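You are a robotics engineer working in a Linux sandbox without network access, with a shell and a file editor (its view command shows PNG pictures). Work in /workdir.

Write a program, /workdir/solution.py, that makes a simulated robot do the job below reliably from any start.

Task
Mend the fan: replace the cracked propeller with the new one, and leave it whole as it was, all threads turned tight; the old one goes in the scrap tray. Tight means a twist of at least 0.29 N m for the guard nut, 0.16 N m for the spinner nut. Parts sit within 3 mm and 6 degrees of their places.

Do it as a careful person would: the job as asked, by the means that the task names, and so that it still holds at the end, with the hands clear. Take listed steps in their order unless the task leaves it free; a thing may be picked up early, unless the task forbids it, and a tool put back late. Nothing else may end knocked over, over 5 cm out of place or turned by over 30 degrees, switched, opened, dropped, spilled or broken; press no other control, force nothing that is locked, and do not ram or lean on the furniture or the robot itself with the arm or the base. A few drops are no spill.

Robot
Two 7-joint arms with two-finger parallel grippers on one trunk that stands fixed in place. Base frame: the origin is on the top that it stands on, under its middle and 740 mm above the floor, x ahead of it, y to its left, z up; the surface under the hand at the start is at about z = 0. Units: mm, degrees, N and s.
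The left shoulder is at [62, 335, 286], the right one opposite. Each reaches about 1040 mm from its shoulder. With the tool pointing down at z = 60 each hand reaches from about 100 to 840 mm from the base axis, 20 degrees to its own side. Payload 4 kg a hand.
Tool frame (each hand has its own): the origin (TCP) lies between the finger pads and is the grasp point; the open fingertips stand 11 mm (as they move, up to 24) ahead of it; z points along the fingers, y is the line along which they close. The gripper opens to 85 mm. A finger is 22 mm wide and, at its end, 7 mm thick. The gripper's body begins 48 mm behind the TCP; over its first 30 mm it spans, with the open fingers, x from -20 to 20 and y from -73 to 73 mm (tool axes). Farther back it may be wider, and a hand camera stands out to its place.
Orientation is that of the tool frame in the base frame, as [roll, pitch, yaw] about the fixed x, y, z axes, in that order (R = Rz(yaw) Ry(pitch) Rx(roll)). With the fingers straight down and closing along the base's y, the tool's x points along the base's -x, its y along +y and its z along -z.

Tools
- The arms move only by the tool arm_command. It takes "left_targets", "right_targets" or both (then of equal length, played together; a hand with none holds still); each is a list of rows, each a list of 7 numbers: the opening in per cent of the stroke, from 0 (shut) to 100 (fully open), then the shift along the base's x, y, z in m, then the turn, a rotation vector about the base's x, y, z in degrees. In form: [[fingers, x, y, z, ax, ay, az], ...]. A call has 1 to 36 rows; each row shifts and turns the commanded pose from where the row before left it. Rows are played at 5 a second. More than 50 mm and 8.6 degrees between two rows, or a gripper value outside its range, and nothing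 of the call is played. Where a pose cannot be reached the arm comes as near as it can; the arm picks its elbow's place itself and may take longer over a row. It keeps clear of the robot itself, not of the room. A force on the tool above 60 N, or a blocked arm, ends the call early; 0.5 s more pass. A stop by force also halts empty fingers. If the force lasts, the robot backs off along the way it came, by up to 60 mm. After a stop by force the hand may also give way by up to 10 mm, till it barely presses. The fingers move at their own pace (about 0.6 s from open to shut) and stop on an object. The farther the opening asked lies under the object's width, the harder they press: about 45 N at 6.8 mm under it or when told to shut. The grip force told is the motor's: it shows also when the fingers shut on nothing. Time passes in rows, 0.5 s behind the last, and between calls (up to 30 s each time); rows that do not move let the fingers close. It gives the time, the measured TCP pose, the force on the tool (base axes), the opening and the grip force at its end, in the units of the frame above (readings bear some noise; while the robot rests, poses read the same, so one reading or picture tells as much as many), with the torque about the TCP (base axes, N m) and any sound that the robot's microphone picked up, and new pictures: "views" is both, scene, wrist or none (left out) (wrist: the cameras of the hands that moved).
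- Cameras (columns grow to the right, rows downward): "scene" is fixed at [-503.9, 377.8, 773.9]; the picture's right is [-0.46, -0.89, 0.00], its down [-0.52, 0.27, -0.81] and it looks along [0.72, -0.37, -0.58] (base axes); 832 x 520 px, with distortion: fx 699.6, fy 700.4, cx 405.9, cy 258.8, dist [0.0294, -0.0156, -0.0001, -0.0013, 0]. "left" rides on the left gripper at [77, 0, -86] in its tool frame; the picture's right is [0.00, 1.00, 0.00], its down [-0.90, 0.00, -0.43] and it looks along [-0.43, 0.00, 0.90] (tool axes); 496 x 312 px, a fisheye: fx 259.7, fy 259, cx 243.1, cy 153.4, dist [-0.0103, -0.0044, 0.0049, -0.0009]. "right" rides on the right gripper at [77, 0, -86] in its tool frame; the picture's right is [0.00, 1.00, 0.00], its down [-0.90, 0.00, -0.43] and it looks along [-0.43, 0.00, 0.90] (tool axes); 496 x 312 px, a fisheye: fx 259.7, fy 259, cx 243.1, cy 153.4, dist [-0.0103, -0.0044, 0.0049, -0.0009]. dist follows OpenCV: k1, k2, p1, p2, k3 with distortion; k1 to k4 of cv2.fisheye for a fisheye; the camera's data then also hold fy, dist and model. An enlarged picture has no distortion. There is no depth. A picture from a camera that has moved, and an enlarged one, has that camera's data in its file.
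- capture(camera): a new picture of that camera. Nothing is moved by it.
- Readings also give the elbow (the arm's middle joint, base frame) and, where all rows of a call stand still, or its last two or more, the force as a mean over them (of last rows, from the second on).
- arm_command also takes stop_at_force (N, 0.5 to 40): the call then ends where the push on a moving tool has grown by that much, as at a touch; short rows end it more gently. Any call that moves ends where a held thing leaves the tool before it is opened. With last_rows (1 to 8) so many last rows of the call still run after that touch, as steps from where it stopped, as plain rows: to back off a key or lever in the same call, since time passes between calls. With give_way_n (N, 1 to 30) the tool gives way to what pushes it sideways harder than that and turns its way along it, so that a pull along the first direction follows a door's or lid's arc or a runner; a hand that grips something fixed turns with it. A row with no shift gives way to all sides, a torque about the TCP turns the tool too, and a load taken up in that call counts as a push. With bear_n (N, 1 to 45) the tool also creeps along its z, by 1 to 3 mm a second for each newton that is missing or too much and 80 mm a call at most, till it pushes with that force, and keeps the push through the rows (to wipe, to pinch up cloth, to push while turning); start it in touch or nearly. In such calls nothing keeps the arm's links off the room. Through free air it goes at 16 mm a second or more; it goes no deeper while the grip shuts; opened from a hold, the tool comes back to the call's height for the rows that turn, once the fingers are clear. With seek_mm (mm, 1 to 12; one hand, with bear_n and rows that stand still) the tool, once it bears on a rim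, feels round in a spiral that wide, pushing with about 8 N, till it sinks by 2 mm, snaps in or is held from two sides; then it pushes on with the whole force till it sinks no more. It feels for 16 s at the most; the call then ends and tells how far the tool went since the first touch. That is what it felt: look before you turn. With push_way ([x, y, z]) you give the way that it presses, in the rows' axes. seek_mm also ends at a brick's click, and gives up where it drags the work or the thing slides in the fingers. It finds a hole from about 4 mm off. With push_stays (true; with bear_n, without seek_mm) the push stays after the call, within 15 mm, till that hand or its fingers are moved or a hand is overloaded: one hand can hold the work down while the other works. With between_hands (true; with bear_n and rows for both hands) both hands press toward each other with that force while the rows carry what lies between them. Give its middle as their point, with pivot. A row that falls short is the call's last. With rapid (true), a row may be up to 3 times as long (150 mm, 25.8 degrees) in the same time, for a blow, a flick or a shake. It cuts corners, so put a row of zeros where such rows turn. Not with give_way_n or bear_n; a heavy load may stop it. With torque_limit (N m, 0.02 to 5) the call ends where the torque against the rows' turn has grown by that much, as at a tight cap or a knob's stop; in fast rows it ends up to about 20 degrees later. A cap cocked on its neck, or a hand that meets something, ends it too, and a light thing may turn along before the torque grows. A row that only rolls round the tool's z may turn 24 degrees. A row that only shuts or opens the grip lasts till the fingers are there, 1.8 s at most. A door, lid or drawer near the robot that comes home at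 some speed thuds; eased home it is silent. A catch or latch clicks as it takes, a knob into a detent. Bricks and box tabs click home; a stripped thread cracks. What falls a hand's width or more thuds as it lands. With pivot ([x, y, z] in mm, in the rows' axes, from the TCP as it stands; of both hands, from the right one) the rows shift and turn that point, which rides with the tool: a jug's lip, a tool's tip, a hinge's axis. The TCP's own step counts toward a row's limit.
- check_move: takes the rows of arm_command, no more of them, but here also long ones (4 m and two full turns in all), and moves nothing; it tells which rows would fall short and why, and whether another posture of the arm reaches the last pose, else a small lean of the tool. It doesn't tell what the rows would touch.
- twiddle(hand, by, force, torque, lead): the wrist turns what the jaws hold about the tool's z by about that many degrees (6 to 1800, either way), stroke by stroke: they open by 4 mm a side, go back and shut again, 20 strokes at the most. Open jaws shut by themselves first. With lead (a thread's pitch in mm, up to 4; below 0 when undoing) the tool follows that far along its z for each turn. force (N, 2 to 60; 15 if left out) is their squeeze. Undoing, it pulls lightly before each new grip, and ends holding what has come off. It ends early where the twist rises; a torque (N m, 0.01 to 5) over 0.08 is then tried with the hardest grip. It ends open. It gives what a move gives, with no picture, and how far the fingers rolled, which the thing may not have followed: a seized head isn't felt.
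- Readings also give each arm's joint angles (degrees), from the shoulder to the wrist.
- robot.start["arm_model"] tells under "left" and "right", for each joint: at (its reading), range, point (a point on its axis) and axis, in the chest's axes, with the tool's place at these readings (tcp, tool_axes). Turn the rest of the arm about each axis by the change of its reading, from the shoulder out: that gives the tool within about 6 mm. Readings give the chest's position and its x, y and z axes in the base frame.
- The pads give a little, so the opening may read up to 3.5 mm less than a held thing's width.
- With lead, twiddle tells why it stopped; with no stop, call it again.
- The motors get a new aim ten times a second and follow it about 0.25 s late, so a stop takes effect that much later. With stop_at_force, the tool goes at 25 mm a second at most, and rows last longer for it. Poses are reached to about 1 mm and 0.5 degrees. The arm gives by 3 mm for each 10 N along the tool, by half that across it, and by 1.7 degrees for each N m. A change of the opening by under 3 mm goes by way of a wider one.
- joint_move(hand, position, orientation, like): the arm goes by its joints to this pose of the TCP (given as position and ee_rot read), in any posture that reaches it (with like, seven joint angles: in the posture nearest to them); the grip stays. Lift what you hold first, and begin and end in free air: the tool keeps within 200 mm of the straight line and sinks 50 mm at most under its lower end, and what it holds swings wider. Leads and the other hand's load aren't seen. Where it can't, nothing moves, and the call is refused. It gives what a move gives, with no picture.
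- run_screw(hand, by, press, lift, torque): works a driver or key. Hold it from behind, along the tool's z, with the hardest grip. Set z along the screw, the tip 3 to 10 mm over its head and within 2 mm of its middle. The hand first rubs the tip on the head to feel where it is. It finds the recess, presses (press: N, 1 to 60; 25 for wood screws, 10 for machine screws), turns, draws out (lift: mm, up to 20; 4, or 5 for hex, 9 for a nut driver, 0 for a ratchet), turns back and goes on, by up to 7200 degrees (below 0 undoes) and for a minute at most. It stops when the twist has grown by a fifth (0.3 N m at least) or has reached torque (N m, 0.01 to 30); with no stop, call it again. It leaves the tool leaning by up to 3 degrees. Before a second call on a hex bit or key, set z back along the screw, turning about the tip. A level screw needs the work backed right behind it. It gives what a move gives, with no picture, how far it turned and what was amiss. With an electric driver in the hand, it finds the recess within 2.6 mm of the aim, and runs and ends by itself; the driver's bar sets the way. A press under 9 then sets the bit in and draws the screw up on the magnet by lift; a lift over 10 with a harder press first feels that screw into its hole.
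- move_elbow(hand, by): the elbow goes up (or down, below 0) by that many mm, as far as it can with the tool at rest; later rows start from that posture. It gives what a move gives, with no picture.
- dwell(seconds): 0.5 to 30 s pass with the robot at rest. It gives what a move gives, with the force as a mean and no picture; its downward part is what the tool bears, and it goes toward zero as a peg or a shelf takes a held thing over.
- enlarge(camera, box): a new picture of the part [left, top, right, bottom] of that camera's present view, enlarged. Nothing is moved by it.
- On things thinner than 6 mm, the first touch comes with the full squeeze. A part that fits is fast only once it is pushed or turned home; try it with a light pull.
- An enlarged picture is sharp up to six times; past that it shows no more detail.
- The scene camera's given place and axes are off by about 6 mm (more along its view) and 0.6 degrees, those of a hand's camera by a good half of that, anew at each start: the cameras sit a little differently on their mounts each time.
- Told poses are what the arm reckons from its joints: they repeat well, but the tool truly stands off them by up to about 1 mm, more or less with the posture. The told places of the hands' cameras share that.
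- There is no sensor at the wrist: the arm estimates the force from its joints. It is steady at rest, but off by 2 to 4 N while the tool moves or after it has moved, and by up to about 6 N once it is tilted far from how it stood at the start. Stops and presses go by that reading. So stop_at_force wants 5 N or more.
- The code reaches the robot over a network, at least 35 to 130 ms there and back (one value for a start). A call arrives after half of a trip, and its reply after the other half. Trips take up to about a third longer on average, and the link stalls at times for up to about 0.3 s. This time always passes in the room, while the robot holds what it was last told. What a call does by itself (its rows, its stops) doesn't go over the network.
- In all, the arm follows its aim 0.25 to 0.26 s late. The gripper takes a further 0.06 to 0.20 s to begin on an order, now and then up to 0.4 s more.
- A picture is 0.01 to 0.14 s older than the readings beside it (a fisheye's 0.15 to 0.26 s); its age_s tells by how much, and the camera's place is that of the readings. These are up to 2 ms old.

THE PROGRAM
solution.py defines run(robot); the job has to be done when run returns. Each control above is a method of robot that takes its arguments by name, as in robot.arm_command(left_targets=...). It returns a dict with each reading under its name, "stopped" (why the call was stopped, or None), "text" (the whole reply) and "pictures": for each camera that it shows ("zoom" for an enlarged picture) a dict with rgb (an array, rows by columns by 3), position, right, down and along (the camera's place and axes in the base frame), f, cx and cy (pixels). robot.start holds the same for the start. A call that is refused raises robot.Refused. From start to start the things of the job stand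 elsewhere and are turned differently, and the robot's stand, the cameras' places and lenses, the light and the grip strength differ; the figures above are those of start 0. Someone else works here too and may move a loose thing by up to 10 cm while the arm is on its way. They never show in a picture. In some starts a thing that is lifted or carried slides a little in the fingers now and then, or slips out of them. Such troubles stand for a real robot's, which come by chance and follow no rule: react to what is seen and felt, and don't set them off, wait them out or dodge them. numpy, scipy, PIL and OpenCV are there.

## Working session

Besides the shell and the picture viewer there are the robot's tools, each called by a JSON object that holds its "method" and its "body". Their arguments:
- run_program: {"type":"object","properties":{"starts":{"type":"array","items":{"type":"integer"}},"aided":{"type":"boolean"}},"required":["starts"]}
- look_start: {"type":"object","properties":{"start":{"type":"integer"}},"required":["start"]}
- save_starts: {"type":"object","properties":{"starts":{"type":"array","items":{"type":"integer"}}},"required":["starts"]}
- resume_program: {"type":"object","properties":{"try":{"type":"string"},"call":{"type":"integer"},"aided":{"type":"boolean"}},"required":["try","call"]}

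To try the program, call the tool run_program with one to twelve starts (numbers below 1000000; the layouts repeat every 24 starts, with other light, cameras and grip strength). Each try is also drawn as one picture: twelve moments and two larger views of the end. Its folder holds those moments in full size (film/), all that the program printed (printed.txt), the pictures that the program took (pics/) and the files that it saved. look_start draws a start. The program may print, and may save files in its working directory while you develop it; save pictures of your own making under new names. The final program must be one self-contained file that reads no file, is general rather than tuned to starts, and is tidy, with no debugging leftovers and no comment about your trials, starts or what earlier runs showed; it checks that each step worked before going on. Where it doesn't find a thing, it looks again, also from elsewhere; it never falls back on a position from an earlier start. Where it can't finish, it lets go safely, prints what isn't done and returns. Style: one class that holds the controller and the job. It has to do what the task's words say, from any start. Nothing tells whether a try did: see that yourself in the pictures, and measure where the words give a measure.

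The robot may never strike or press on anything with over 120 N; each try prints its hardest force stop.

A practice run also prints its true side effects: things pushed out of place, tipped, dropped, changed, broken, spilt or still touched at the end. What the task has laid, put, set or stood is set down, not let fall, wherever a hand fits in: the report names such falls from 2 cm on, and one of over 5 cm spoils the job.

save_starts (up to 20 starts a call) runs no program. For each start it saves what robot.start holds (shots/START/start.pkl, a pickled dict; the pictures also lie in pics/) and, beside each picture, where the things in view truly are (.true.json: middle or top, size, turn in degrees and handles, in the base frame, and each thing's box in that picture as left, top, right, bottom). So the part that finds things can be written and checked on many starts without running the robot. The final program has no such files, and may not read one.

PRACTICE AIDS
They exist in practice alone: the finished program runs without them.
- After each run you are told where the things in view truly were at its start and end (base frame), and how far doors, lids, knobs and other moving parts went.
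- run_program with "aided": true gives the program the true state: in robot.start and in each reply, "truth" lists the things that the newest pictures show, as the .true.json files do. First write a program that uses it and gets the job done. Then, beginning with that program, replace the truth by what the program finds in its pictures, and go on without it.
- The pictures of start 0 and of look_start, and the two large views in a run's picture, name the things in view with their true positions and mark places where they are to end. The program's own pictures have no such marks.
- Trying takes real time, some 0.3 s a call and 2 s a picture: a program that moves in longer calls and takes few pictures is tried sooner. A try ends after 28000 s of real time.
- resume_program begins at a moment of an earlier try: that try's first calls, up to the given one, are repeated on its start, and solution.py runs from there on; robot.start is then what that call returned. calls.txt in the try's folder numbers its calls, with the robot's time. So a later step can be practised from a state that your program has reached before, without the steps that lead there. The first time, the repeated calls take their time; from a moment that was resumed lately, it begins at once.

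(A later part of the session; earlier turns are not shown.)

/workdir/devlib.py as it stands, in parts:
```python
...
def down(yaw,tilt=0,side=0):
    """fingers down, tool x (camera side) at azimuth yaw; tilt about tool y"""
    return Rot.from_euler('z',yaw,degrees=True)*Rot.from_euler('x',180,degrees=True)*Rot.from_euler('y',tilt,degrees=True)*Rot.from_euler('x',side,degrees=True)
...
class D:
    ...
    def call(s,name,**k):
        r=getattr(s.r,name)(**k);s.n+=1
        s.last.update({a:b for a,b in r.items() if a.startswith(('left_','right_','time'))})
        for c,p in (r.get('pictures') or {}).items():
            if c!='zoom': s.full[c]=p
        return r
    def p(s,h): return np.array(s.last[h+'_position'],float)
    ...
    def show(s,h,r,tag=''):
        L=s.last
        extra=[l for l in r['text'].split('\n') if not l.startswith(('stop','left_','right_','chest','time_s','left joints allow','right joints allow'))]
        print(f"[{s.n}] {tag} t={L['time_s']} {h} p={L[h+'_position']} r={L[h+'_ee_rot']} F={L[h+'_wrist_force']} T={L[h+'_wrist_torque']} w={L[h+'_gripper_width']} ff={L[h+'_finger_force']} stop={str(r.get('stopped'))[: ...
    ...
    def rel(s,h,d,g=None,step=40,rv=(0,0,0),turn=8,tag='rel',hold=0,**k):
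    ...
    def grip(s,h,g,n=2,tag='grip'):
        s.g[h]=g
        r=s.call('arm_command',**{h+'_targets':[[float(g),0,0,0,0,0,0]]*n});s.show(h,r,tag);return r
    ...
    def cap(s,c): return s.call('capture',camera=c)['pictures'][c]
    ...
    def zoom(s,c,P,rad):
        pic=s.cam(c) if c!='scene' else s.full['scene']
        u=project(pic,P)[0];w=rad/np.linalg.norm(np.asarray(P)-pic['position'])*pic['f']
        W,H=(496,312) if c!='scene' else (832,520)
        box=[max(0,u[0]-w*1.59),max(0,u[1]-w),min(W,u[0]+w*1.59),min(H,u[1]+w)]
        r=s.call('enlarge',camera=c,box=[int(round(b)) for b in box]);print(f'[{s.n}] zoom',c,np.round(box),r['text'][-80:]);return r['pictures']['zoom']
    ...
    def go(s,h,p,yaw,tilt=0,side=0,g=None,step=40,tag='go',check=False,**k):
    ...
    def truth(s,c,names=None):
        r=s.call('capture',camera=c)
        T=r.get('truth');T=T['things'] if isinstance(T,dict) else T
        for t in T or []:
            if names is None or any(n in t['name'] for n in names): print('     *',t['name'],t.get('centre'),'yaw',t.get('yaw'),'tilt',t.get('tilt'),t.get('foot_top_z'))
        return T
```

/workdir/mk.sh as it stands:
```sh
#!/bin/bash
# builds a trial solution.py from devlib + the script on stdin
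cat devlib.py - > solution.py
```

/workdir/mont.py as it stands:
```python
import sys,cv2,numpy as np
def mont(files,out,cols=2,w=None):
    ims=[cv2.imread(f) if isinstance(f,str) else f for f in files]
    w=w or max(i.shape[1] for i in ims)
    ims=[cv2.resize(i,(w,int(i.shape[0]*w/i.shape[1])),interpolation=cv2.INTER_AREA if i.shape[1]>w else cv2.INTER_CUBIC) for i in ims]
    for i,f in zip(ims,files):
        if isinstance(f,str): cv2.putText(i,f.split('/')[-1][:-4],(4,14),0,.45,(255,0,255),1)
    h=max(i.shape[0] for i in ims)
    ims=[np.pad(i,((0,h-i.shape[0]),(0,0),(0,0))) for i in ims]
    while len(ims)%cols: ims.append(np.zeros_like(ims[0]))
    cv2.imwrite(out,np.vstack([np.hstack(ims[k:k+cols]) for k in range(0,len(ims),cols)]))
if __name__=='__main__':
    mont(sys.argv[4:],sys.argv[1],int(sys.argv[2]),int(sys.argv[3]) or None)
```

View /workdir/v/a.png

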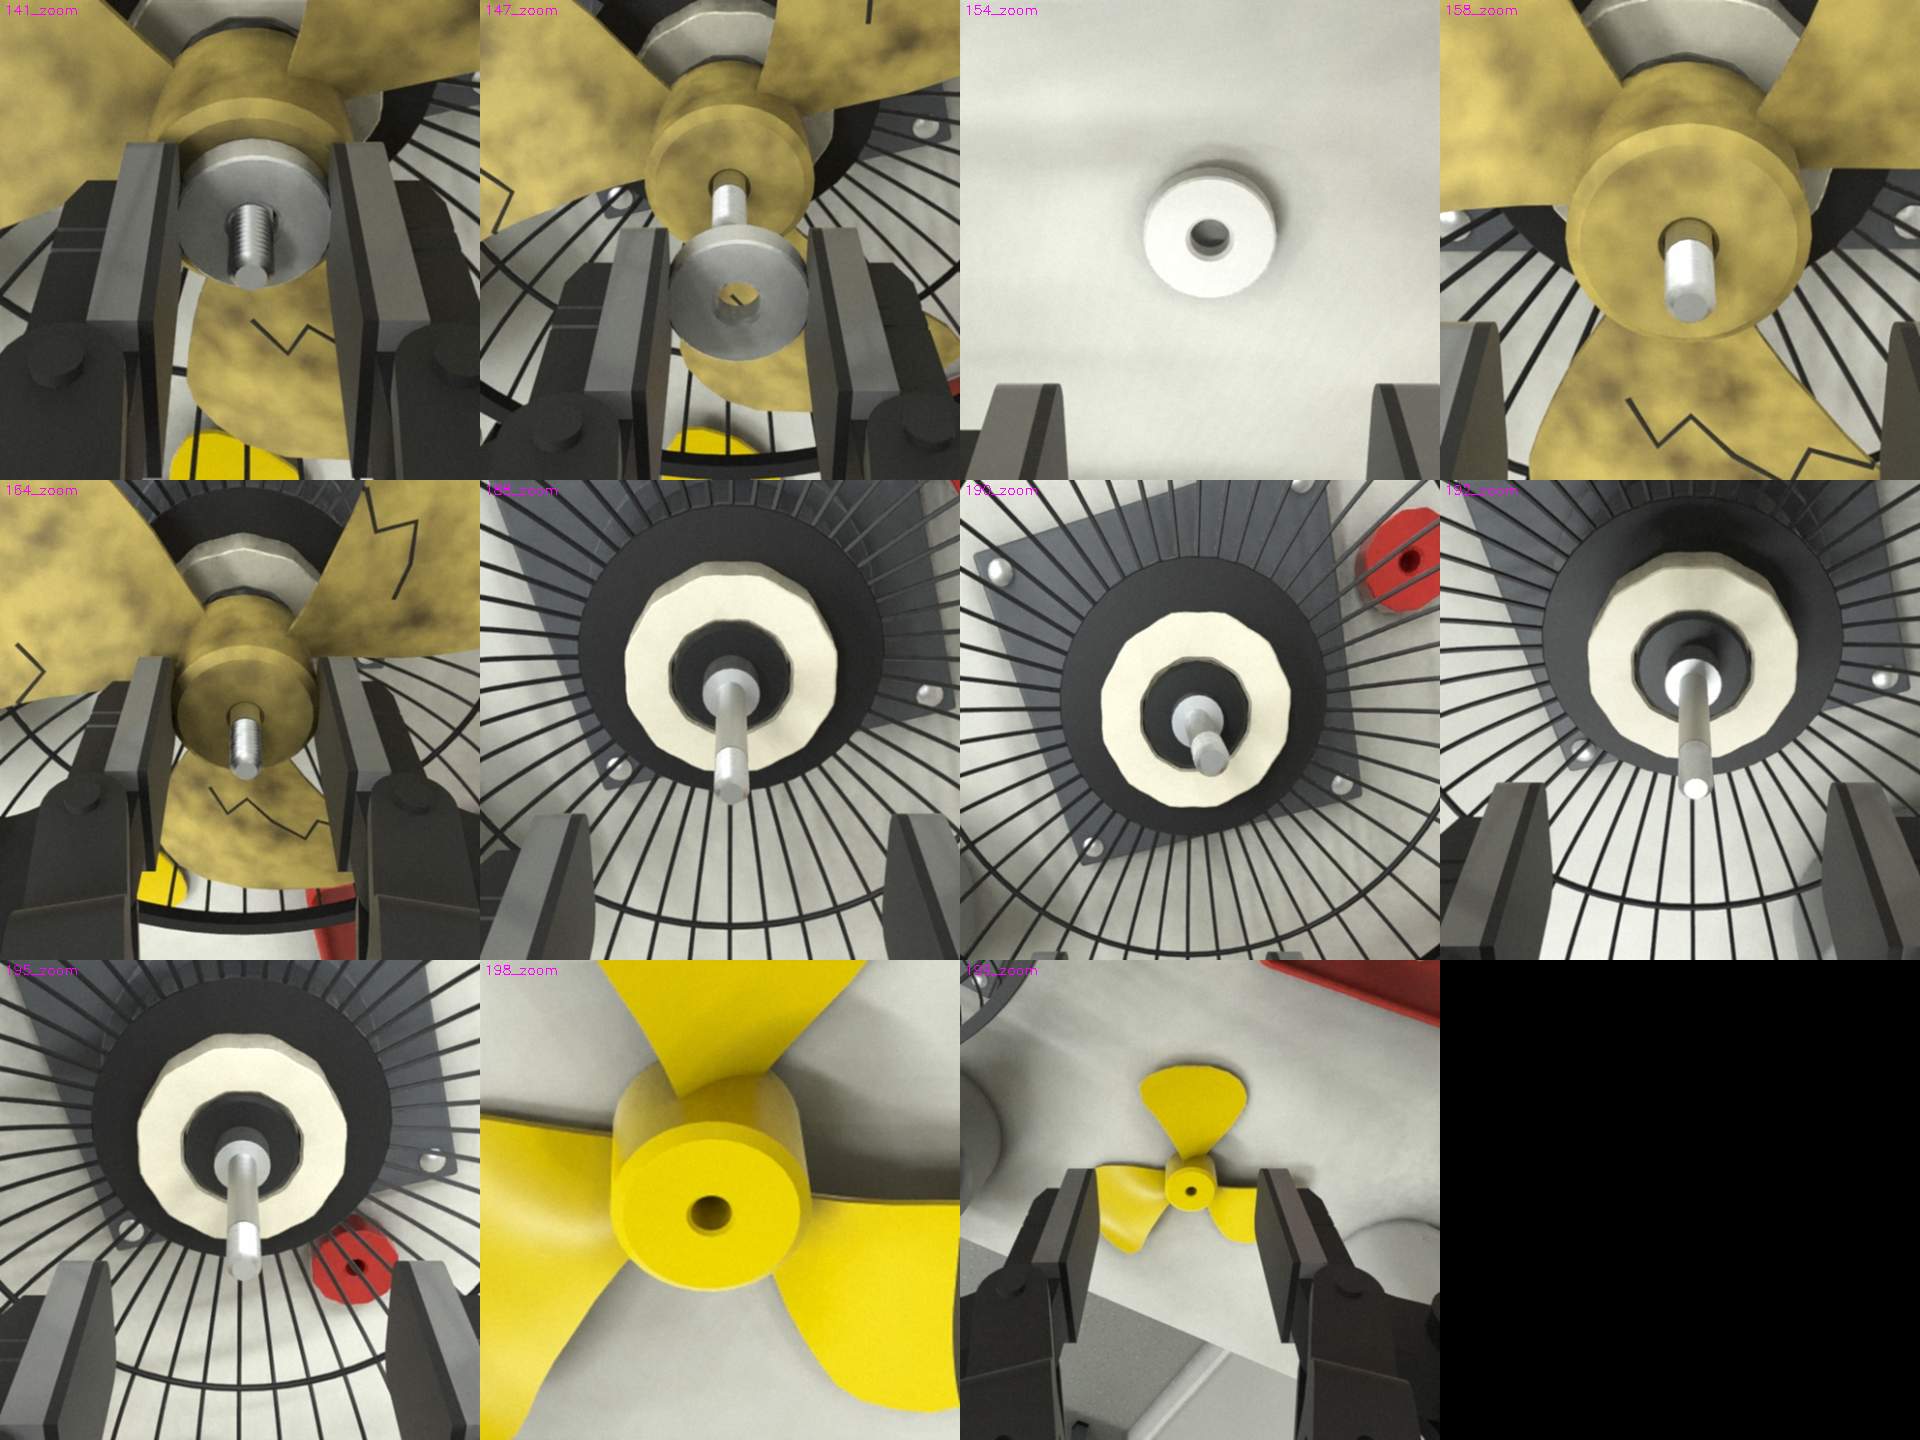

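```bash
cd /workdir; tail -2 runs/010_start0/calls.txt; ./mk.sh <<'EOF'
def run(robot):
    d=D(robot);h='right'
    d.go(h,[160,50,180],75,g=75)
    d.go(h,[160,50,130],75)
    d.go(h,[160,50,97],75,stop_at_force=5)
    d.grip(h,0,3)
    d.truth(h,['guard nut'])
    r=d.call('twiddle',hand=h,by=60,force=30,torque=.36,lead=1.5);d.show(h,r,'tw')
    d.truth(h,['guard'])
    d.g[h]=75
    d.go(h,[160,50,180],75)
    # new propeller with a leaning right hand
    T=[t for t in d.truth(h) if t['name']=='new propeller']
    c=np.array([66,-162.])+Rot.from_euler('z',22+90,degrees=True).apply([3,5,0])[:2]
    print(c)
    for tilt in(-18,):
        R=down(88,tilt);ax=R.apply([0,0,1]);print(ax)
        tip=np.array([*c,19.5])
        d.go(h,tip-ax*22+[0,0,120],88,tilt,g=50)
        d.go(h,tip-ax*22+[0,0,25],88,tilt)
        d.zoom(h,[*c,26],25)
        d.go(h,tip-ax*22,88,tilt,stop_at_force=5)
        d.zoom(h,[*c,26],25)
        d.grip(h,0,3)
        d.rel(h,[0,0,160],step=20)
        d.truth(h,['new'])
        d.go(h,np.array([160,50,160])-ax*22,88,tilt)
        d.truth(h,['new'])
        d.zoom(h,[160,50,150],40)
        d.go(h,np.array([160,50,110])-ax*22,88,tilt,stop_at_force=5)
        d.truth(h,['new'])
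        if d.p(h)[2]>145:
            r=d.rel(h,[0,0,0],hold=3,bear_n=8,seek_mm=5,push_way=[0,0,-1])
            d.truth(h,['new'])
        d.grip(h,50,3)
        d.rel(h,[0,0,50])
        d.truth(h,['new'])
    d.go(h,[330,-9.5,180],75,g=40)
    d.go(h,[330,-9.5,45],75)
    d.go(h,[330,-9.5,24.5],75,stop_at_force=5)
    d.grip(h,0,3)
    d.go(h,[330,-9.5,180],75)
    d.go(h,[160,50,180],75)
    d.go(h,[160,50,140],75,stop_at_force=5)
    d.truth(h,['wash'])
    d.grip(h,36,3)
    d.go(h,[160,50,220],75)
    d.go(h,[300,-200,300],75)
    h='left'
    d.go(h,[200,571,110],-10)
    d.go(h,[200,571,74.8],-10,stop_at_force=5)
    d.grip(h,0,3)
    d.rel(h,[0,0,15],step=3)
    d.truth(h,['dome','pin'])
    d.go(h,[200,570,290],-10)
    d.go(h,[270,330,290],-40)
    d.go(h,[250,150,290],-70)
    d.go(h,[160,50,290],-70)
    d.go(h,[160,50,200],-70.5)
    d.truth(h,['dome','pin'])
    for i in range(8):
        r=d.rel(h,[0,0,-3],stop_at_force=12)
        if r['stopped']: break
    d.truth(h,['dome','pin'])
    d.grip(h,70,3)
    d.rel(h,[0,0,50])
    d.truth(h,['dome','pin'])
    d.cap('scene');d.zoom('scene',[160,50,120],90)
    for k,(x,y,yaw) in enumerate(((232,122,-135),(232,-22,-45),(88,-22,45),(88,122,-45))):
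        d.go(h,[x,y,215],yaw,g=0)
        d.go(h,[x,y,168],yaw)
        d.go(h,[x,y,135],yaw,stop_at_force=20)
        d.go(h,[x,y,215],yaw)
    d.truth(h,['dome','pin'])
EOF
```

```text
167 396.6 s enlarge
168 396.7 s enlarge
```

{"method": "resume_program", "body": {"try": "010_start0", "call": 168, "aided": true}}

```text
start 0: the program ran to its end; ended at 504 s after 78 calls; force stops 0; side effects: none; picture: runs/011_start0/film.png
truly, at the start (base frame, mm): lower wire guard middle [160.0, 50.0, 90.0], turned -90.0 degrees; new propeller middle [66.0, -162.0, 13.0], turned 22.0 degrees; domed wire guard middle [160.0, 50.0, 137.0], turned -90.0 degrees; guard nut middle [160.0, 50.0, 79.0], turned -90.0 degrees; spinner nut middle [160.0, 50.0, 135.0], turned -90.0 degrees; rim pin middle [232.0, -22.0, 111.0], turned -90.0 degrees; rim pin middle [232.0, 122.0, 111.0], turned -90.0 degrees; rim pin middle [88.0, 122.0, 111.0], turned -90.0 degrees; rim pin middle [88.0, -22.0, 111.0], turned -90.0 degrees; cracked propeller middle [157.0, 45.0, 107.0], turned -90.0 degrees; scrap top [301.0, -189.0, 4.0], turned -78.0 degrees; leaflet middle [452.0, 170.0, 133.0], turned -78.0 degrees; scrap tray middle [301.0, -189.0, 15.0], turned -78.0 degrees
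truly, at the end (base frame, mm): lower wire guard middle [160.0, 50.0, 90.0], turned -90.0 degrees; new propeller middle [166.0, 49.0, 107.0], turned 22.0 degrees; thrust washer middle [160.0, 50.0, 123.0], turned -166.0 degrees; domed wire guard middle [160.0, 50.0, 137.0], turned -90.0 degrees; guard nut middle [160.0, 50.0, 79.0], turned -101.0 degrees; spinner nut middle [241.0, 69.0, 9.0], turned -144.0 degrees; rim pin middle [236.0, -25.0, 118.0], turned -113.0 degrees; rim pin middle [232.0, 122.0, 111.0], turned -94.0 degrees; rim pin middle [116.0, 172.0, 8.0], turned -170.0 degrees; rim pin middle [96.0, -23.0, 115.0], turned -108.0 degrees; cracked propeller middle [299.0, -194.0, 17.0], turned -89.0 degrees; scrap top [301.0, -189.0, 4.0], turned -78.0 degrees; scrap tray middle [301.0, -189.0, 15.0], turned -78.0 degrees; leaflet middle [452.0, 170.0, 133.0], turned -78.0 degrees
 was asked; the commanded pose now li []
     q [66.4, 21.8, 3.6, 110.3, -1.7, 46.8, -16.8] [126.9, 189.1, 675.9]
[69] go t=490.6 left p=[231.9, -21.2, 213.5] r=[-180.0, 0.2, -45.1] F=[-0.6, 0.7, -0.4] T=[-0.25, 0.2, 0.1] w=0.0 ff=32.8 stop=None []
     q [66.3, 17.1, 3.4, 104.5, -1.2, 58.6, -17.3] [115.0, 219.1, 687.9]
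[70] go t=493.6 left p=[87.4, -22.3, 214.4] r=[-180.0, 0.1, 45.1] F=[1.2, 0.1, 0.3] T=[-0.12, 0.31, 0.13] w=0.0 ff=32.4 stop=None []
     q [94.4, 12.3, 11.0, 111.2, -2.8, 56.7, -127.3] [58.0, 239.2, 697.0]
[71] go t=494.6 left p=[88.5, -21.5, 167.8] r=[-179.7, 0.1, 45.2] F=[1.5, -0.2, 0.4] T=[-0.13, 0.33, 0.19] w=0.0 ff=32.5 stop=None []
     q [95.5, 16.7, 13.3, 116.0, -5.5, 48.1, -124.3] [54.0, 208.3, 689.2]
[72] go t=496.6 left p=[87.6, -22.7, 148.2] r=[179.6, -0.1, 44.9] F=[0.2, 1.4, 3.2] T=[-0.26, 0.28, 0.36] w=0.0 ff=33.0 stop=stopped in row 1 (left hand): the force on the tool changed by as much as was asked; the commanded pose now li []
     q [95.8, 18.6, 12.9, 117.9, -5.5, 43.8, -124.5] [52.1, 193.8, 684.0]
[73] go t=497.5 left p=[88.6, -21.7, 214.5] r=[180.0, 0.2, 44.9] F=[1.4, 0.4, -2.2] T=[-0.23, 0.22, 0.12] w=0.0 ff=32.8 stop=None []
     q [96.0, 12.2, 13.2, 111.4, -3.5, 56.6, -126.1] [56.1, 239.0, 697.1]
[74] go t=500.5 left p=[88.8, 122.1, 214.2] r=[-179.9, -0.3, -45.1] F=[0.3, -0.3, 0.3] T=[-0.03, 0.23, 0.14] w=0.0 ff=33.0 stop=None []
     q [89.0, -6.9, 6.1, 131.8, 1.3, 54.9, -38.6] [64.9, 379.8, 704.0]
[75] go t=501.4 left p=[88.0, 122.4, 167.8] r=[-179.6, 0.1, -44.9] F=[0.6, 0.2, 0.1] T=[-0.08, 0.15, 0.13] w=0.0 ff=32.8 stop=None []
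     q [88.1, -0.7, 5.7, 137.5, 0.5, 43.5, -38.0] [64.9, 334.8, 707.1]
[76] go t=503.3 left p=[88.0, 122.6, 135.7] r=[180.0, 0.0, -44.9] F=[-0.2, 1.3, 0.2] T=[-0.18, 0.0, 0.28] w=0.0 ff=32.8 stop=None []
     q [87.2, 4.4, 5.6, 141.5, -0.7, 34.2, -36.2] [66.9, 298.1, 705.0]
[77] go t=504.3 left p=[87.6, 121.6, 214.3] r=[179.9, -0.2, -45.0] F=[0.6, -0.8, -1.4] T=[0.06, 0.2, 0.09] w=0.0 ff=32.6 stop=None []
     q [92.5, -7.0, 9.2, 131.8, 1.4, 54.9, -39.2] [68.0, 380.1, 703.9]
     * domed wire guard [160.0, 50.0, 137.0] yaw -90.0 tilt 0 [104.0, 169.0]
     * spinner nut [241.0, 69.0, 9.0] yaw -144.0 tilt 180 [0.0, 19.0]
     * rim pin [236.0, -25.0, 118.0] yaw -113.0 tilt 20 [102.0, 134.0]
     * rim pin [232.0, 122.0, 111.0] yaw -94.0 tilt 0 [97.0, 124.0]
     * rim pin [116.0, 172.0, 8.0] yaw -170.0 tilt 90 [-2.0, 19.0]
     * rim pin [96.0, -23.0, 115.0] yaw -108.0 tilt 50 [98.0, 131.0]
```

```bash
cd /workdir; grep -v "^     q" runs/011_start0/printed.txt | grep -v "scrap\|leaflet\|lower wire\|spinner"| cut -c1-250;  python3 mont.py v/a.png 4 480 runs/011_start0/pics/*zoom.png
```

```text
[1] go t=399.2 right p=[160.6, 49.3, 180.6] r=[-179.9, 0.4, 74.9] F=[-1.7, -2.5, 0.7] T=[0.42, -0.04, 0.14] w=63.6 ff=0.1 stop=None []
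[2] go t=400.2 right p=[159.2, 50.0, 129.7] r=[-180.0, 0.1, 74.9] F=[-1.3, -0.2, 0.7] T=[0.2, -0.11, 0.22] w=63.6 ff=0.0 stop=None []
[3] go t=402.1 right p=[160.2, 49.9, 97.5] r=[-180.0, 0.0, 74.9] F=[-1.5, -0.7, 0.8] T=[0.11, -0.34, 0.14] w=63.6 ff=0.0 stop=None []
[4] grip t=403.8 right p=[160.1, 50.0, 97.9] r=[179.9, -0.1, 75.3] F=[-2.1, -1.3, 4.1] T=[0.26, -0.32, 0.08] w=48.0 ff=44.7 stop=None []
     * guard nut [160.0, 50.0, 79.0] yaw -90.0 tilt 0 [73.0, 85.0]
[6] tw t=415.9 right p=[160.2, 50.0, 97.8] r=[179.8, -0.1, 66.2] F=[-2.1, -1.2, 0.3] T=[0.24, -0.26, 0.23] w=70.9 ff=0.1 stop=the twist at the wrist rose to the torque asked for ['fingers rolled: 1.0', 'strokes: 2']
     * domed wire guard [200.0, 571.0, 33.0] yaw -29.0 tilt 0 [0.0, 65.0]
     * guard nut [160.0, 50.0, 79.0] yaw -101.0 tilt 0 [73.0, 85.0]
[8] go t=417.1 right p=[159.5, 50.0, 180.4] r=[179.9, 0.0, 74.7] F=[-2.0, -0.2, 0.4] T=[0.1, -0.25, 0.03] w=63.6 ff=0.0 stop=None []
     * new propeller [66.0, -162.0, 13.0] yaw 22.0 tilt 0 [0.0, 26.0]
     * thrust washer [330.0, -9.0, 3.0] yaw -166.0 tilt 0 [0.0, 5.0]
     * domed wire guard [200.0, 571.0, 33.0] yaw -29.0 tilt 0 [0.0, 65.0]
     * guard nut [160.0, 50.0, 79.0] yaw -101.0 tilt 0 [73.0, 85.0]
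     * rim pin [298.0, 598.0, 14.0] yaw -30.0 tilt 0 [0.0, 27.0]
     * rim pin [173.0, 669.0, 14.0] yaw -29.0 tilt 0 [0.0, 27.0]
     * rim pin [101.0, 544.0, 14.0] yaw -29.0 tilt 0 [0.0, 27.0]
     * rim pin [227.0, 472.0, 14.0] yaw -28.0 tilt 0 [0.0, 27.0]
     * cracked propeller [299.0, -194.0, 17.0] yaw -89.0 tilt 0 [4.0, 30.0]
[  60.24 -161.09]
[-0.01 -0.31 -0.95]
[10] go t=419.7 right p=[60.6, -152.8, 159.5] r=[-179.9, 18.0, 88.4] F=[-0.6, -1.0, 1.7] T=[0.16, -0.14, 0.07] w=42.8 ff=0.1 stop=None []
[11] go t=420.9 right p=[60.5, -154.4, 65.3] r=[-180.0, 18.2, 87.7] F=[-1.6, 0.1, 2.0] T=[0.21, -0.23, 0.17] w=42.8 ff=0.0 stop=None []
[12] zoom right [172. 127. 315. 217.] 3.30 times; it has an f, cx and cy of its own
[13] go t=422.5 right p=[60.7, -154.4, 40.7] r=[-180.0, 18.1, 88.2] F=[0.7, -1.0, 1.9] T=[0.37, 0.05, 0.0] w=42.8 ff=0.0 stop=None []
[14] zoom right [163. 158. 323. 259.] 2.82 times; it has an f, cx and cy of its own
[15] grip t=424.9 right p=[60.4, -155.2, 41.0] r=[-180.0, 18.1, 88.2] F=[0.3, -0.7, 2.2] T=[0.26, 0.04, 0.0] w=29.6 ff=45.4 stop=None []
[16] rel t=427.1 right p=[60.6, -155.0, 200.8] r=[-179.9, 18.1, 88.2] F=[0.1, -0.8, 1.8] T=[0.19, 0.01, -0.01] w=29.6 ff=44.8 stop=None []
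     * new propeller [66.0, -162.0, 173.0] yaw 22.0 tilt 0 [160.0, 186.0]
[18] go t=428.9 right p=[160.0, 57.1, 180.2] r=[-179.9, 17.9, 88.2] F=[-0.9, 0.2, 0.3] T=[-0.03, -0.15, 0.19] w=29.6 ff=45.1 stop=None []
     * new propeller [166.0, 50.0, 153.0] yaw 22.0 tilt 0 [139.0, 166.0]
[20] zoom right [124. 110. 363. 260.] 1.79 times; it has an f, cx and cy of its own
[21] go t=431.9 right p=[160.3, 56.7, 134.9] r=[-179.9, 17.9, 88.1] F=[-0.7, 0.1, 1.7] T=[0.08, -0.04, 0.0] w=29.6 ff=44.8 stop=stopped in row 2 (right hand): the force on the tool changed by as much as was asked; the commanded pose now l []
     * new propeller [166.0, 49.0, 107.0] yaw 22.0 tilt 0 [94.0, 120.0]
[23] grip t=433.5 right p=[160.3, 56.7, 134.9] r=[-179.9, 17.8, 87.6] F=[-0.4, 0.0, 1.2] T=[0.02, -0.08, 0.11] w=42.8 ff=0.1 stop=None []
[24] rel t=434.5 right p=[160.1, 56.7, 185.4] r=[-179.9, 17.7, 87.7] F=[-1.3, 0.5, 0.5] T=[0.09, -0.14, 0.05] w=42.8 ff=0.1 stop=None []
     * new propeller [166.0, 49.0, 107.0] yaw 22.0 tilt 0 [94.0, 120.0]
[26] go t=436.9 right p=[329.8, -9.2, 178.8] r=[179.7, 0.2, 75.3] F=[-1.1, 0.0, 0.6] T=[-0.04, -0.2, 0.1] w=33.5 ff=0.1 stop=None []
[27] go t=439.0 right p=[330.3, -10.2, 46.0] r=[179.9, -0.2, 74.7] F=[-0.8, -1.1, 1.6] T=[0.18, -0.02, 0.1] w=33.5 ff=0.0 stop=None []
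[28] go t=440.4 right p=[330.2, -9.4, 23.5] r=[180.0, 0.0, 75.2] F=[-1.5, -0.4, 1.0] T=[0.16, -0.29, 0.23] w=33.5 ff=0.1 stop=None []
[29] grip t=441.8 right p=[330.2, -9.0, 23.9] r=[180.0, 0.0, 75.2] F=[-1.4, -1.0, 2.0] T=[0.17, -0.26, 0.22] w=21.6 ff=44.5 stop=None []
[30] go t=443.1 right p=[329.9, -9.4, 179.5] r=[-179.7, -0.1, 74.7] F=[-0.9, 0.4, 0.6] T=[0.06, -0.17, 0.1] w=21.6 ff=44.8 stop=None []
[31] go t=444.9 right p=[160.0, 49.5, 179.9] r=[-180.0, 0.0, 75.2] F=[-1.4, -1.3, 1.6] T=[0.33, -0.13, 0.12] w=21.6 ff=44.3 stop=None []
[32] go t=447.3 right p=[160.1, 50.0, 143.9] r=[-180.0, 0.0, 75.2] F=[-1.8, -1.3, 1.9] T=[0.25, -0.23, 0.11] w=21.6 ff=44.7 stop=stopped in row 1 (right hand): the force on the tool changed by as much as was asked; the commanded pose now l []
     * thrust washer [160.0, 50.0, 123.0] yaw -166.0 tilt 0 [120.0, 125.0]
[34] grip t=448.7 right p=[160.1, 50.0, 143.8] r=[-180.0, -0.1, 75.2] F=[-1.8, -1.2, 1.5] T=[0.21, -0.3, 0.13] w=30.4 ff=0.0 stop=None []
[35] go t=449.7 right p=[159.8, 50.2, 220.2] r=[-180.0, -0.1, 74.6] F=[-0.7, -1.2, 0.3] T=[0.24, 0.09, 0.04] w=30.4 ff=0.1 stop=None []
[36] go t=452.0 right p=[299.8, -200.6, 300.7] r=[179.9, 0.3, 74.8] F=[-2.0, -0.5, 1.5] T=[-0.08, -0.28, 0.22] w=30.4 ff=0.0 stop=None []
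[37] go t=453.3 left p=[200.0, 570.6, 110.0] r=[179.9, 0.0, -10.2] F=[1.2, 0.9, 0.2] T=[-0.28, 0.33, 0.21] w=68.4 ff=0.1 stop=None []
[38] go t=455.3 left p=[199.7, 571.4, 74.3] r=[179.9, 0.0, -9.7] F=[0.7, 1.3, 0.3] T=[-0.45, 0.19, 0.21] w=68.4 ff=0.1 stop=None []
[39] grip t=456.9 left p=[199.7, 571.4, 74.4] r=[180.0, 0.0, -9.7] F=[0.5, 0.4, 2.6] T=[-0.25, -0.03, 0.18] w=41.2 ff=45.1 stop=None []
[40] rel t=458.4 left p=[199.9, 571.8, 90.1] r=[180.0, 0.0, -9.7] F=[1.4, 0.7, -2.5] T=[-0.22, 0.15, 0.26] w=41.2 ff=44.4 stop=None []
     * domed wire guard [200.0, 572.0, 48.0] yaw -29.0 tilt 0 [16.0, 81.0]
     * rim pin [298.0, 599.0, 22.0] yaw -30.0 tilt 0 [9.0, 36.0]
     * rim pin [173.0, 669.0, 22.0] yaw -29.0 tilt 0 [9.0, 36.0]
     * rim pin [101.0, 544.0, 22.0] yaw -29.0 tilt 0 [9.0, 36.0]
     * rim pin [227.0, 473.0, 22.0] yaw -28.0 tilt 0 [9.0, 36.0]
[42] go t=460.1 left p=[199.7, 568.8, 289.6] r=[-179.9, 0.0, -10.2] F=[0.6, 1.2, -2.3] T=[-0.33, 0.18, 0.23] w=41.2 ff=44.5 stop=None []
[43] go t=462.8 left p=[269.8, 331.2, 290.3] r=[-179.8, -0.1, -39.7] F=[0.7, 0.6, -1.3] T=[-0.2, 0.26, 0.02] w=41.2 ff=45.5 stop=None []
[44] go t=464.4 left p=[249.6, 149.8, 289.5] r=[179.8, 0.1, -70.1] F=[1.5, 0.8, -2.4] T=[-0.22, 0.35, 0.06] w=41.2 ff=44.7 stop=None []
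[45] go t=465.9 left p=[159.4, 50.7, 290.2] r=[179.9, 0.0, -70.1] F=[1.4, 0.4, -2.0] T=[-0.2, 0.29, 0.13] w=41.2 ff=44.6 stop=None []
[46] go t=467.9 left p=[161.2, 49.9, 200.3] r=[-179.7, -0.1, -70.6] F=[1.4, 0.5, -0.5] T=[-0.19, 0.28, 0.08] w=41.2 ff=45.2 stop=None []
     * domed wire guard [161.0, 50.0, 158.0] yaw -90.0 tilt 0 [125.0, 191.0]
     * rim pin [233.0, -23.0, 133.0] yaw -91.0 tilt 0 [119.0, 146.0]
     * rim pin [234.0, 122.0, 133.0] yaw -90.0 tilt 0 [119.0, 146.0]
     * rim pin [90.0, 123.0, 132.0] yaw -90.0 tilt 0 [119.0, 146.0]
     * rim pin [89.0, -22.0, 132.0] yaw -89.0 tilt 0 [118.0, 145.0]
[48] rel t=468.7 left p=[160.7, 49.7, 197.3] r=[-179.7, 0.0, -70.6] F=[1.1, 0.9, 0.0] T=[-0.26, 0.25, 0.07] w=41.2 ff=44.6 stop=None []
[49] rel t=469.5 left p=[161.0, 49.4, 193.8] r=[-179.7, 0.0, -70.6] F=[1.3, 0.4, -0.7] T=[-0.2, 0.33, 0.07] w=41.2 ff=44.7 stop=None []
[50] rel t=470.2 left p=[160.9, 49.2, 191.7] r=[-179.7, 0.0, -70.6] F=[0.6, -0.2, -1.0] T=[-0.13, 0.26, -0.01] w=41.2 ff=44.6 stop=None []
[51] rel t=471.0 left p=[160.9, 49.4, 187.8] r=[-179.7, 0.0, -70.6] F=[0.6, 0.7, -0.9] T=[-0.28, 0.23, 0.0] w=41.2 ff=44.8 stop=None []
[52] rel t=471.8 left p=[161.1, 49.1, 185.7] r=[-179.7, -0.1, -70.6] F=[0.5, 1.1, 0.1] T=[-0.26, 0.22, 0.08] w=41.2 ff=45.0 stop=None []
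[53] rel t=472.5 left p=[161.2, 49.2, 182.3] r=[-179.7, 0.0, -70.6] F=[0.4, -0.7, -0.3] T=[-0.09, 0.19, 0.08] w=41.2 ff=44.6 stop=None []
[54] rel t=473.3 left p=[160.4, 49.6, 180.1] r=[-179.8, 0.2, -70.5] F=[-0.6, -0.1, 1.4] T=[-0.05, 0.38, 0.1] w=41.2 ff=45.3 stop=None []
[55] rel t=474.1 left p=[160.3, 50.2, 178.3] r=[-180.0, 0.0, -70.8] F=[-1.8, 2.7, 5.0] T=[-0.2, 0.35, -0.03] w=41.2 ff=45.0 stop=None ['heard: thud']
     * domed wire guard [160.0, 50.0, 137.0] yaw -90.0 tilt 0 [104.0, 169.0]
     * rim pin [236.0, -24.0, 119.0] yaw -108.0 tilt 20 [103.0, 135.0]
     * rim pin [233.0, 123.0, 117.0] yaw -94.0 tilt 3 [103.0, 131.0]
     * rim pin [124.0, 153.0, 41.0] yaw -161.0 tilt 125 [24.0, 58.0]
     * rim pin [95.0, -23.0, 115.0] yaw -109.0 tilt 47 [98.0, 132.0]
[57] grip t=476.1 left p=[160.3, 50.3, 178.2] r=[-180.0, 0.0, -70.8] F=[1.5, -0.5, -0.1] T=[-0.16, 0.26, 0.1] w=60.1 ff=0.0 stop=None []
[58] rel t=477.1 left p=[160.5, 49.0, 226.5] r=[180.0, -0.2, -70.7] F=[1.2, 1.1, -1.0] T=[-0.33, 0.28, 0.09] w=60.1 ff=0.0 stop=None []
     * domed wire guard [160.0, 50.0, 137.0] yaw -90.0 tilt 0 [104.0, 169.0]
     * rim pin [236.0, -24.0, 119.0] yaw -108.0 tilt 20 [103.0, 135.0]
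     * rim pin [233.0, 123.0, 117.0] yaw -94.0 tilt 3 [103.0, 131.0]
     * rim pin [95.0, -23.0, 115.0] yaw -109.0 tilt 48 [98.0, 132.0]
[61] zoom scene [296. 269. 498. 397.] 4.06 times; it has an f, cx and cy of its own
[62] go t=479.7 left p=[231.4, 122.1, 214.2] r=[-179.8, -0.1, -135.0] F=[0.5, 0.2, 0.2] T=[-0.05, 0.17, 0.1] w=0.0 ff=33.1 stop=None []
[63] go t=480.6 left p=[232.5, 122.1, 168.2] r=[179.9, 0.0, -134.9] F=[0.5, 0.0, -0.3] T=[-0.26, 0.25, 0.06] w=0.0 ff=32.9 stop=None []
[64] go t=482.6 left p=[232.1, 121.4, 147.8] r=[-180.0, 0.1, -134.8] F=[1.4, -0.7, 1.1] T=[-0.22, 0.34, 0.13] w=0.0 ff=35.4 stop=stopped in row 1 (left hand): the force on the tool changed by as much as was asked; the commanded pose now li ['heard: s
[65] go t=483.6 left p=[232.5, 122.6, 214.5] r=[-179.8, 0.0, -134.8] F=[0.7, -0.4, 0.0] T=[0.0, 0.2, 0.27] w=0.0 ff=33.1 stop=None []
[66] go t=486.6 left p=[232.1, -21.7, 214.7] r=[-180.0, 0.1, -45.0] F=[1.4, -0.3, 0.4] T=[-0.03, 0.43, 0.14] w=0.0 ff=32.9 stop=None []
[67] go t=487.8 left p=[232.3, -21.7, 167.7] r=[-180.0, 0.0, -45.2] F=[1.6, 0.2, -0.8] T=[-0.13, 0.49, 0.19] w=0.0 ff=32.6 stop=None []
[68] go t=489.6 left p=[234.7, -26.0, 156.5] r=[179.7, -1.2, -45.1] F=[0.2, 1.7, 3.4] T=[-0.41, 0.16, 0.07] w=0.0 ff=35.0 stop=stopped in row 1 (left hand): the force on the tool changed by as much as was asked; the commanded pose now li []
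[69] go t=490.6 left p=[231.9, -21.2, 213.5] r=[-180.0, 0.2, -45.1] F=[-0.6, 0.7, -0.4] T=[-0.25, 0.2, 0.1] w=0.0 ff=32.8 stop=None []
[70] go t=493.6 left p=[87.4, -22.3, 214.4] r=[-180.0, 0.1, 45.1] F=[1.2, 0.1, 0.3] T=[-0.12, 0.31, 0.13] w=0.0 ff=32.4 stop=None []
[71] go t=494.6 left p=[88.5, -21.5, 167.8] r=[-179.7, 0.1, 45.2] F=[1.5, -0.2, 0.4] T=[-0.13, 0.33, 0.19] w=0.0 ff=32.5 stop=None []
[72] go t=496.6 left p=[87.6, -22.7, 148.2] r=[179.6, -0.1, 44.9] F=[0.2, 1.4, 3.2] T=[-0.26, 0.28, 0.36] w=0.0 ff=33.0 stop=stopped in row 1 (left hand): the force on the tool changed by as much as was asked; the commanded pose now li []
[73] go t=497.5 left p=[88.6, -21.7, 214.5] r=[180.0, 0.2, 44.9] F=[1.4, 0.4, -2.2] T=[-0.23, 0.22, 0.12] w=0.0 ff=32.8 stop=None []
[74] go t=500.5 left p=[88.8, 122.1, 214.2] r=[-179.9, -0.3, -45.1] F=[0.3, -0.3, 0.3] T=[-0.03, 0.23, 0.14] w=0.0 ff=33.0 stop=None []
[75] go t=501.4 left p=[88.0, 122.4, 167.8] r=[-179.6, 0.1, -44.9] F=[0.6, 0.2, 0.1] T=[-0.08, 0.15, 0.13] w=0.0 ff=32.8 stop=None []
[76] go t=503.3 left p=[88.0, 122.6, 135.7] r=[180.0, 0.0, -44.9] F=[-0.2, 1.3, 0.2] T=[-0.18, 0.0, 0.28] w=0.0 ff=32.8 stop=None []
[77] go t=504.3 left p=[87.6, 121.6, 214.3] r=[179.9, -0.2, -45.0] F=[0.6, -0.8, -1.4] T=[0.06, 0.2, 0.09] w=0.0 ff=32.6 stop=None []
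     * domed wire guard [160.0, 50.0, 137.0] yaw -90.0 tilt 0 [104.0, 169.0]
     * rim pin [236.0, -25.0, 118.0] yaw -113.0 tilt 20 [102.0, 134.0]
     * rim pin [232.0, 122.0, 111.0] yaw -94.0 tilt 0 [97.0, 124.0]
     * rim pin [116.0, 172.0, 8.0] yaw -170.0 tilt 90 [-2.0, 19.0]
     * rim pin [96.0, -23.0, 115.0] yaw -108.0 tilt 50 [98.0, 131.0]
```

```bash
cd /workdir; cat >> devlib.py <<'EOF'
    def settle(s,h,p,R,tol=.2,rtol=.12,n=8):
        for i in range(n):
            e=np.asarray(p,float)-s.p(h);rv=(R*s.R(h).inv()).as_rotvec(degrees=True)
            if np.linalg.norm(e[:2])<tol and abs(e[2])<3*tol and np.linalg.norm(rv)<rtol*1.5:break
            k=1 if i==0 else .7
            m=max(1,int(np.ceil(np.linalg.norm(e)/10)))
            r=s.call('arm_command',**{h+'_targets':[[float(s.g[h]),*map(float,k*e/1000/m),*map(float,k*rv/m)]]*m})
        print('   settle',i,np.asarray(p)-s.p(h),(R*s.R(h).inv()).as_rotvec(degrees=True))
    def pins(s,c):
        T=s.call('capture',camera=c).get('truth');T=T['things'] if isinstance(T,dict) else T
        T=[t for t in T if 'pin' in t['name'] or 'dome' in t['name']]
        print('      ',' | '.join(f"{t['name'][:3]} {[int(v) for v in t['centre']]} {t['yaw']:.0f} t{t['tilt']}" for t in T));return T
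EOF
./mk.sh <<'EOF'
def run(robot):
    d=D(robot);h='left'
    P=np.array([159.7,49.9,178.9]);R=Rot.from_euler('xyz',[-179.9,-0.3,-69.9],degrees=True)
    for off in ([0,0],[.5,0],[0,-1],[-1,0],[1.5,0]):
        print('OFFSET',off)
        d.settle(h,P+[*off,16],R)
        for k in range(8):
            d.rel(h,[0,0,-2],hold=1)
            T=d.pins(h)
        if any(t['tilt']>15 for t in T):break
        d.rel(h,[0,0,20],step=3)
        d.pins(h)
EOF
```

```text
(no output)
```

{"method": "resume_program", "body": {"try": "007_start0", "call": 66, "aided": true}}

```text
start 0: the program ran to its end; ended at 95 s after 24 calls; force stops 0; side effects: fa front is still touched; picture: runs/012_start0/film.png
truly, at the start (base frame, mm): lower wire guard middle [160.0, 50.0, 90.0], turned -90.0 degrees; new propeller middle [66.0, -162.0, 13.0], turned 22.0 degrees; domed wire guard middle [160.0, 50.0, 137.0], turned -90.0 degrees; guard nut middle [160.0, 50.0, 79.0], turned -90.0 degrees; spinner nut middle [160.0, 50.0, 135.0], turned -90.0 degrees; rim pin middle [232.0, -22.0, 111.0], turned -90.0 degrees; rim pin middle [232.0, 122.0, 111.0], turned -90.0 degrees; rim pin middle [88.0, 122.0, 111.0], turned -90.0 degrees; rim pin middle [88.0, -22.0, 111.0], turned -90.0 degrees; cracked propeller middle [157.0, 45.0, 107.0], turned -90.0 degrees; scrap top [301.0, -189.0, 4.0], turned -78.0 degrees; leaflet middle [452.0, 170.0, 133.0], turned -78.0 degrees; scrap tray middle [301.0, -189.0, 15.0], turned -78.0 degrees
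truly, at the end (base frame, mm): lower wire guard middle [160.0, 50.0, 90.0], turned -90.0 degrees; new propeller middle [66.0, -162.0, 13.0], turned 22.0 degrees; domed wire guard middle [160.0, 50.0, 137.0], turned -90.0 degrees; guard nut middle [160.0, 50.0, 79.0], turned -90.0 degrees; spinner nut middle [160.0, 50.0, 135.0], turned -90.0 degrees; rim pin middle [254.0, 3.0, 7.0], turned 37.0 degrees; rim pin middle [233.0, 123.0, 121.0], turned 4.0 degrees; rim pin middle [89.0, 121.0, 121.0], turned -91.0 degrees; rim pin middle [108.0, -51.0, 15.0], turned 158.0 degrees; cracked propeller middle [157.0, 45.0, 107.0], turned -90.0 degrees; scrap top [301.0, -189.0, 4.0], turned -78.0 degrees; leaflet middle [452.0, 170.0, 133.0], turned -78.0 degrees; scrap tray middle [301.0, -189.0, 15.0], turned -78.0 degrees
 rel t=88.0 left p=[160.0, 50.5, 192.1] r=[-179.9, -0.3, -69.9] F=[0.6, 0.3, -1.7] T=[-0.24, 0.18, 0.15] w=41.2 ff=44.8 stop=None []
       dom [160, 50, 150] -90 t0 | spi [160, 50, 135] -90 t0 | rim [233, -22, 124] -90 t0 | rim [233, 123, 124] -89 t0 | rim [88, 122, 124] -89 t0 | rim [89, -22, 124] -88 t0
[11] rel t=89.1 left p=[160.1, 50.3, 190.6] r=[-179.9, -0.3, -69.9] F=[1.2, 0.8, -2.2] T=[-0.35, 0.3, 0.18] w=41.2 ff=45.1 stop=None []
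       dom [160, 50, 148] -90 t0 | spi [160, 50, 135] -90 t0 | rim [233, -22, 123] -90 t0 | rim [233, 123, 122] -89 t0 | rim [88, 122, 122] -89 t0 | rim [89, -22, 122] -88 t0
[13] rel t=90.1 left p=[160.1, 49.9, 188.4] r=[-179.9, -0.3, -69.9] F=[1.6, 0.7, -1.3] T=[-0.35, 0.33, 0.17] w=41.2 ff=44.7 stop=None []
       dom [160, 50, 146] -90 t0 | spi [160, 50, 135] -90 t0 | rim [233, -22, 121] -87 t4 | rim [232, 124, 121] 4 t6 | rim [88, 122, 121] -91 t1 | rim [89, -23, 121] -119 t7
[15] rel t=91.2 left p=[160.4, 49.7, 186.3] r=[-179.9, -0.3, -69.9] F=[1.6, 0.7, -1.7] T=[-0.33, 0.3, 0.19] w=41.2 ff=44.7 stop=None []
       dom [160, 50, 144] -90 t0 | spi [160, 50, 135] -90 t0 | rim [233, -22, 121] -87 t5 | rim [232, 123, 121] 4 t4 | rim [88, 122, 121] -91 t4 | rim [90, -23, 120] -119 t12
[17] rel t=92.2 left p=[160.4, 49.7, 184.7] r=[-179.9, -0.3, -69.9] F=[1.5, 0.4, -1.7] T=[-0.29, 0.27, 0.16] w=41.2 ff=45.2 stop=None []
       dom [160, 50, 142] -90 t0 | spi [160, 50, 135] -90 t0 | rim [235, -22, 120] -88 t11 | rim [233, 123, 121] 4 t3 | rim [89, 121, 121] -91 t8 | rim [91, -23, 120] -118 t14
[19] rel t=93.2 left p=[160.1, 50.2, 182.3] r=[-179.9, -0.3, -69.9] F=[1.2, 0.4, -1.9] T=[-0.26, 0.25, 0.21] w=41.2 ff=44.7 stop=None []
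       dom [160, 50, 140] -90 t0 | spi [160, 50, 135] -90 t0 | rim [236, -21, 120] -87 t19 | rim [233, 123, 121] 4 t3 | rim [89, 121, 121] -91 t8 | rim [93, -23, 120] -117 t21
[21] rel t=94.2 left p=[160.1, 49.8, 180.8] r=[180.0, -0.3, -70.0] F=[1.0, 0.4, -2.0] T=[-0.21, 0.31, 0.13] w=41.2 ff=44.5 stop=None []
       dom [160, 50, 138] -90 t0 | spi [160, 50, 135] -90 t0 | rim [237, -21, 120] -87 t20 | rim [233, 123, 121] 4 t3 | rim [89, 121, 121] -91 t9 | rim [93, -23, 120] -113 t22
[23] rel t=95.3 left p=[159.8, 49.8, 179.1] r=[-179.9, -0.1, -70.1] F=[1.6, 0.6, -0.5] T=[-0.24, 0.42, 0.1] w=41.2 ff=45.1 stop=None ['heard: thud']
       dom [160, 50, 137] -90 t0 | spi [160, 50, 135] -90 t0 | rim [255, 3, 10] 43 t88 | rim [233, 123, 121] 4 t3 | rim [89, 121, 121] -91 t9 | rim [108, -51, 15] 158 t130
```

```bash
cd /workdir; cut -c1-190 runs/012_start0/printed.txt | sed 's/T=\[[^]]*\] w=[^ ]* ff=[^ ]* stop=None//'
```

```text
OFFSET [0, 0]
   settle 7 [-0.1  0.6  0.3] [0. 0. 0.]
[9] rel t=88.0 left p=[160.0, 50.5, 192.1] r=[-179.9, -0.3, -69.9] F=[0.6, 0.3, -1.7]  []
       dom [160, 50, 150] -90 t0 | spi [160, 50, 135] -90 t0 | rim [233, -22, 124] -90 t0 | rim [233, 123, 124] -89 t0 | rim [88, 122, 124] -89 t0 | rim [89, -22, 124] -88 t0
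[11] rel t=89.1 left p=[160.1, 50.3, 190.6] r=[-179.9, -0.3, -69.9] F=[1.2, 0.8, -2.2]  []
       dom [160, 50, 148] -90 t0 | spi [160, 50, 135] -90 t0 | rim [233, -22, 123] -90 t0 | rim [233, 123, 122] -89 t0 | rim [88, 122, 122] -89 t0 | rim [89, -22, 122] -88 t0
[13] rel t=90.1 left p=[160.1, 49.9, 188.4] r=[-179.9, -0.3, -69.9] F=[1.6, 0.7, -1.3]  []
       dom [160, 50, 146] -90 t0 | spi [160, 50, 135] -90 t0 | rim [233, -22, 121] -87 t4 | rim [232, 124, 121] 4 t6 | rim [88, 122, 121] -91 t1 | rim [89, -23, 121] -119 t7
[15] rel t=91.2 left p=[160.4, 49.7, 186.3] r=[-179.9, -0.3, -69.9] F=[1.6, 0.7, -1.7]  []
       dom [160, 50, 144] -90 t0 | spi [160, 50, 135] -90 t0 | rim [233, -22, 121] -87 t5 | rim [232, 123, 121] 4 t4 | rim [88, 122, 121] -91 t4 | rim [90, -23, 120] -119 t12
[17] rel t=92.2 left p=[160.4, 49.7, 184.7] r=[-179.9, -0.3, -69.9] F=[1.5, 0.4, -1.7]  []
       dom [160, 50, 142] -90 t0 | spi [160, 50, 135] -90 t0 | rim [235, -22, 120] -88 t11 | rim [233, 123, 121] 4 t3 | rim [89, 121, 121] -91 t8 | rim [91, -23, 120] -118 t14
[19] rel t=93.2 left p=[160.1, 50.2, 182.3] r=[-179.9, -0.3, -69.9] F=[1.2, 0.4, -1.9]  []
       dom [160, 50, 140] -90 t0 | spi [160, 50, 135] -90 t0 | rim [236, -21, 120] -87 t19 | rim [233, 123, 121] 4 t3 | rim [89, 121, 121] -91 t8 | rim [93, -23, 120] -117 t21
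[21] rel t=94.2 left p=[160.1, 49.8, 180.8] r=[180.0, -0.3, -70.0] F=[1.0, 0.4, -2.0]  []
       dom [160, 50, 138] -90 t0 | spi [160, 50, 135] -90 t0 | rim [237, -21, 120] -87 t20 | rim [233, 123, 121] 4 t3 | rim [89, 121, 121] -91 t9 | rim [93, -23, 120] -113 t22
[23] rel t=95.3 left p=[159.8, 49.8, 179.1] r=[-179.9, -0.1, -70.1] F=[1.6, 0.6, -0.5]  ['heard: thud']
       dom [160, 50, 137] -90 t0 | spi [160, 50, 135] -90 t0 | rim [255, 3, 10] 43 t88 | rim [233, 123, 121] 4 t3 | rim [89, 121, 121] -91 t9 | rim [108, -51, 15] 158 t130
```

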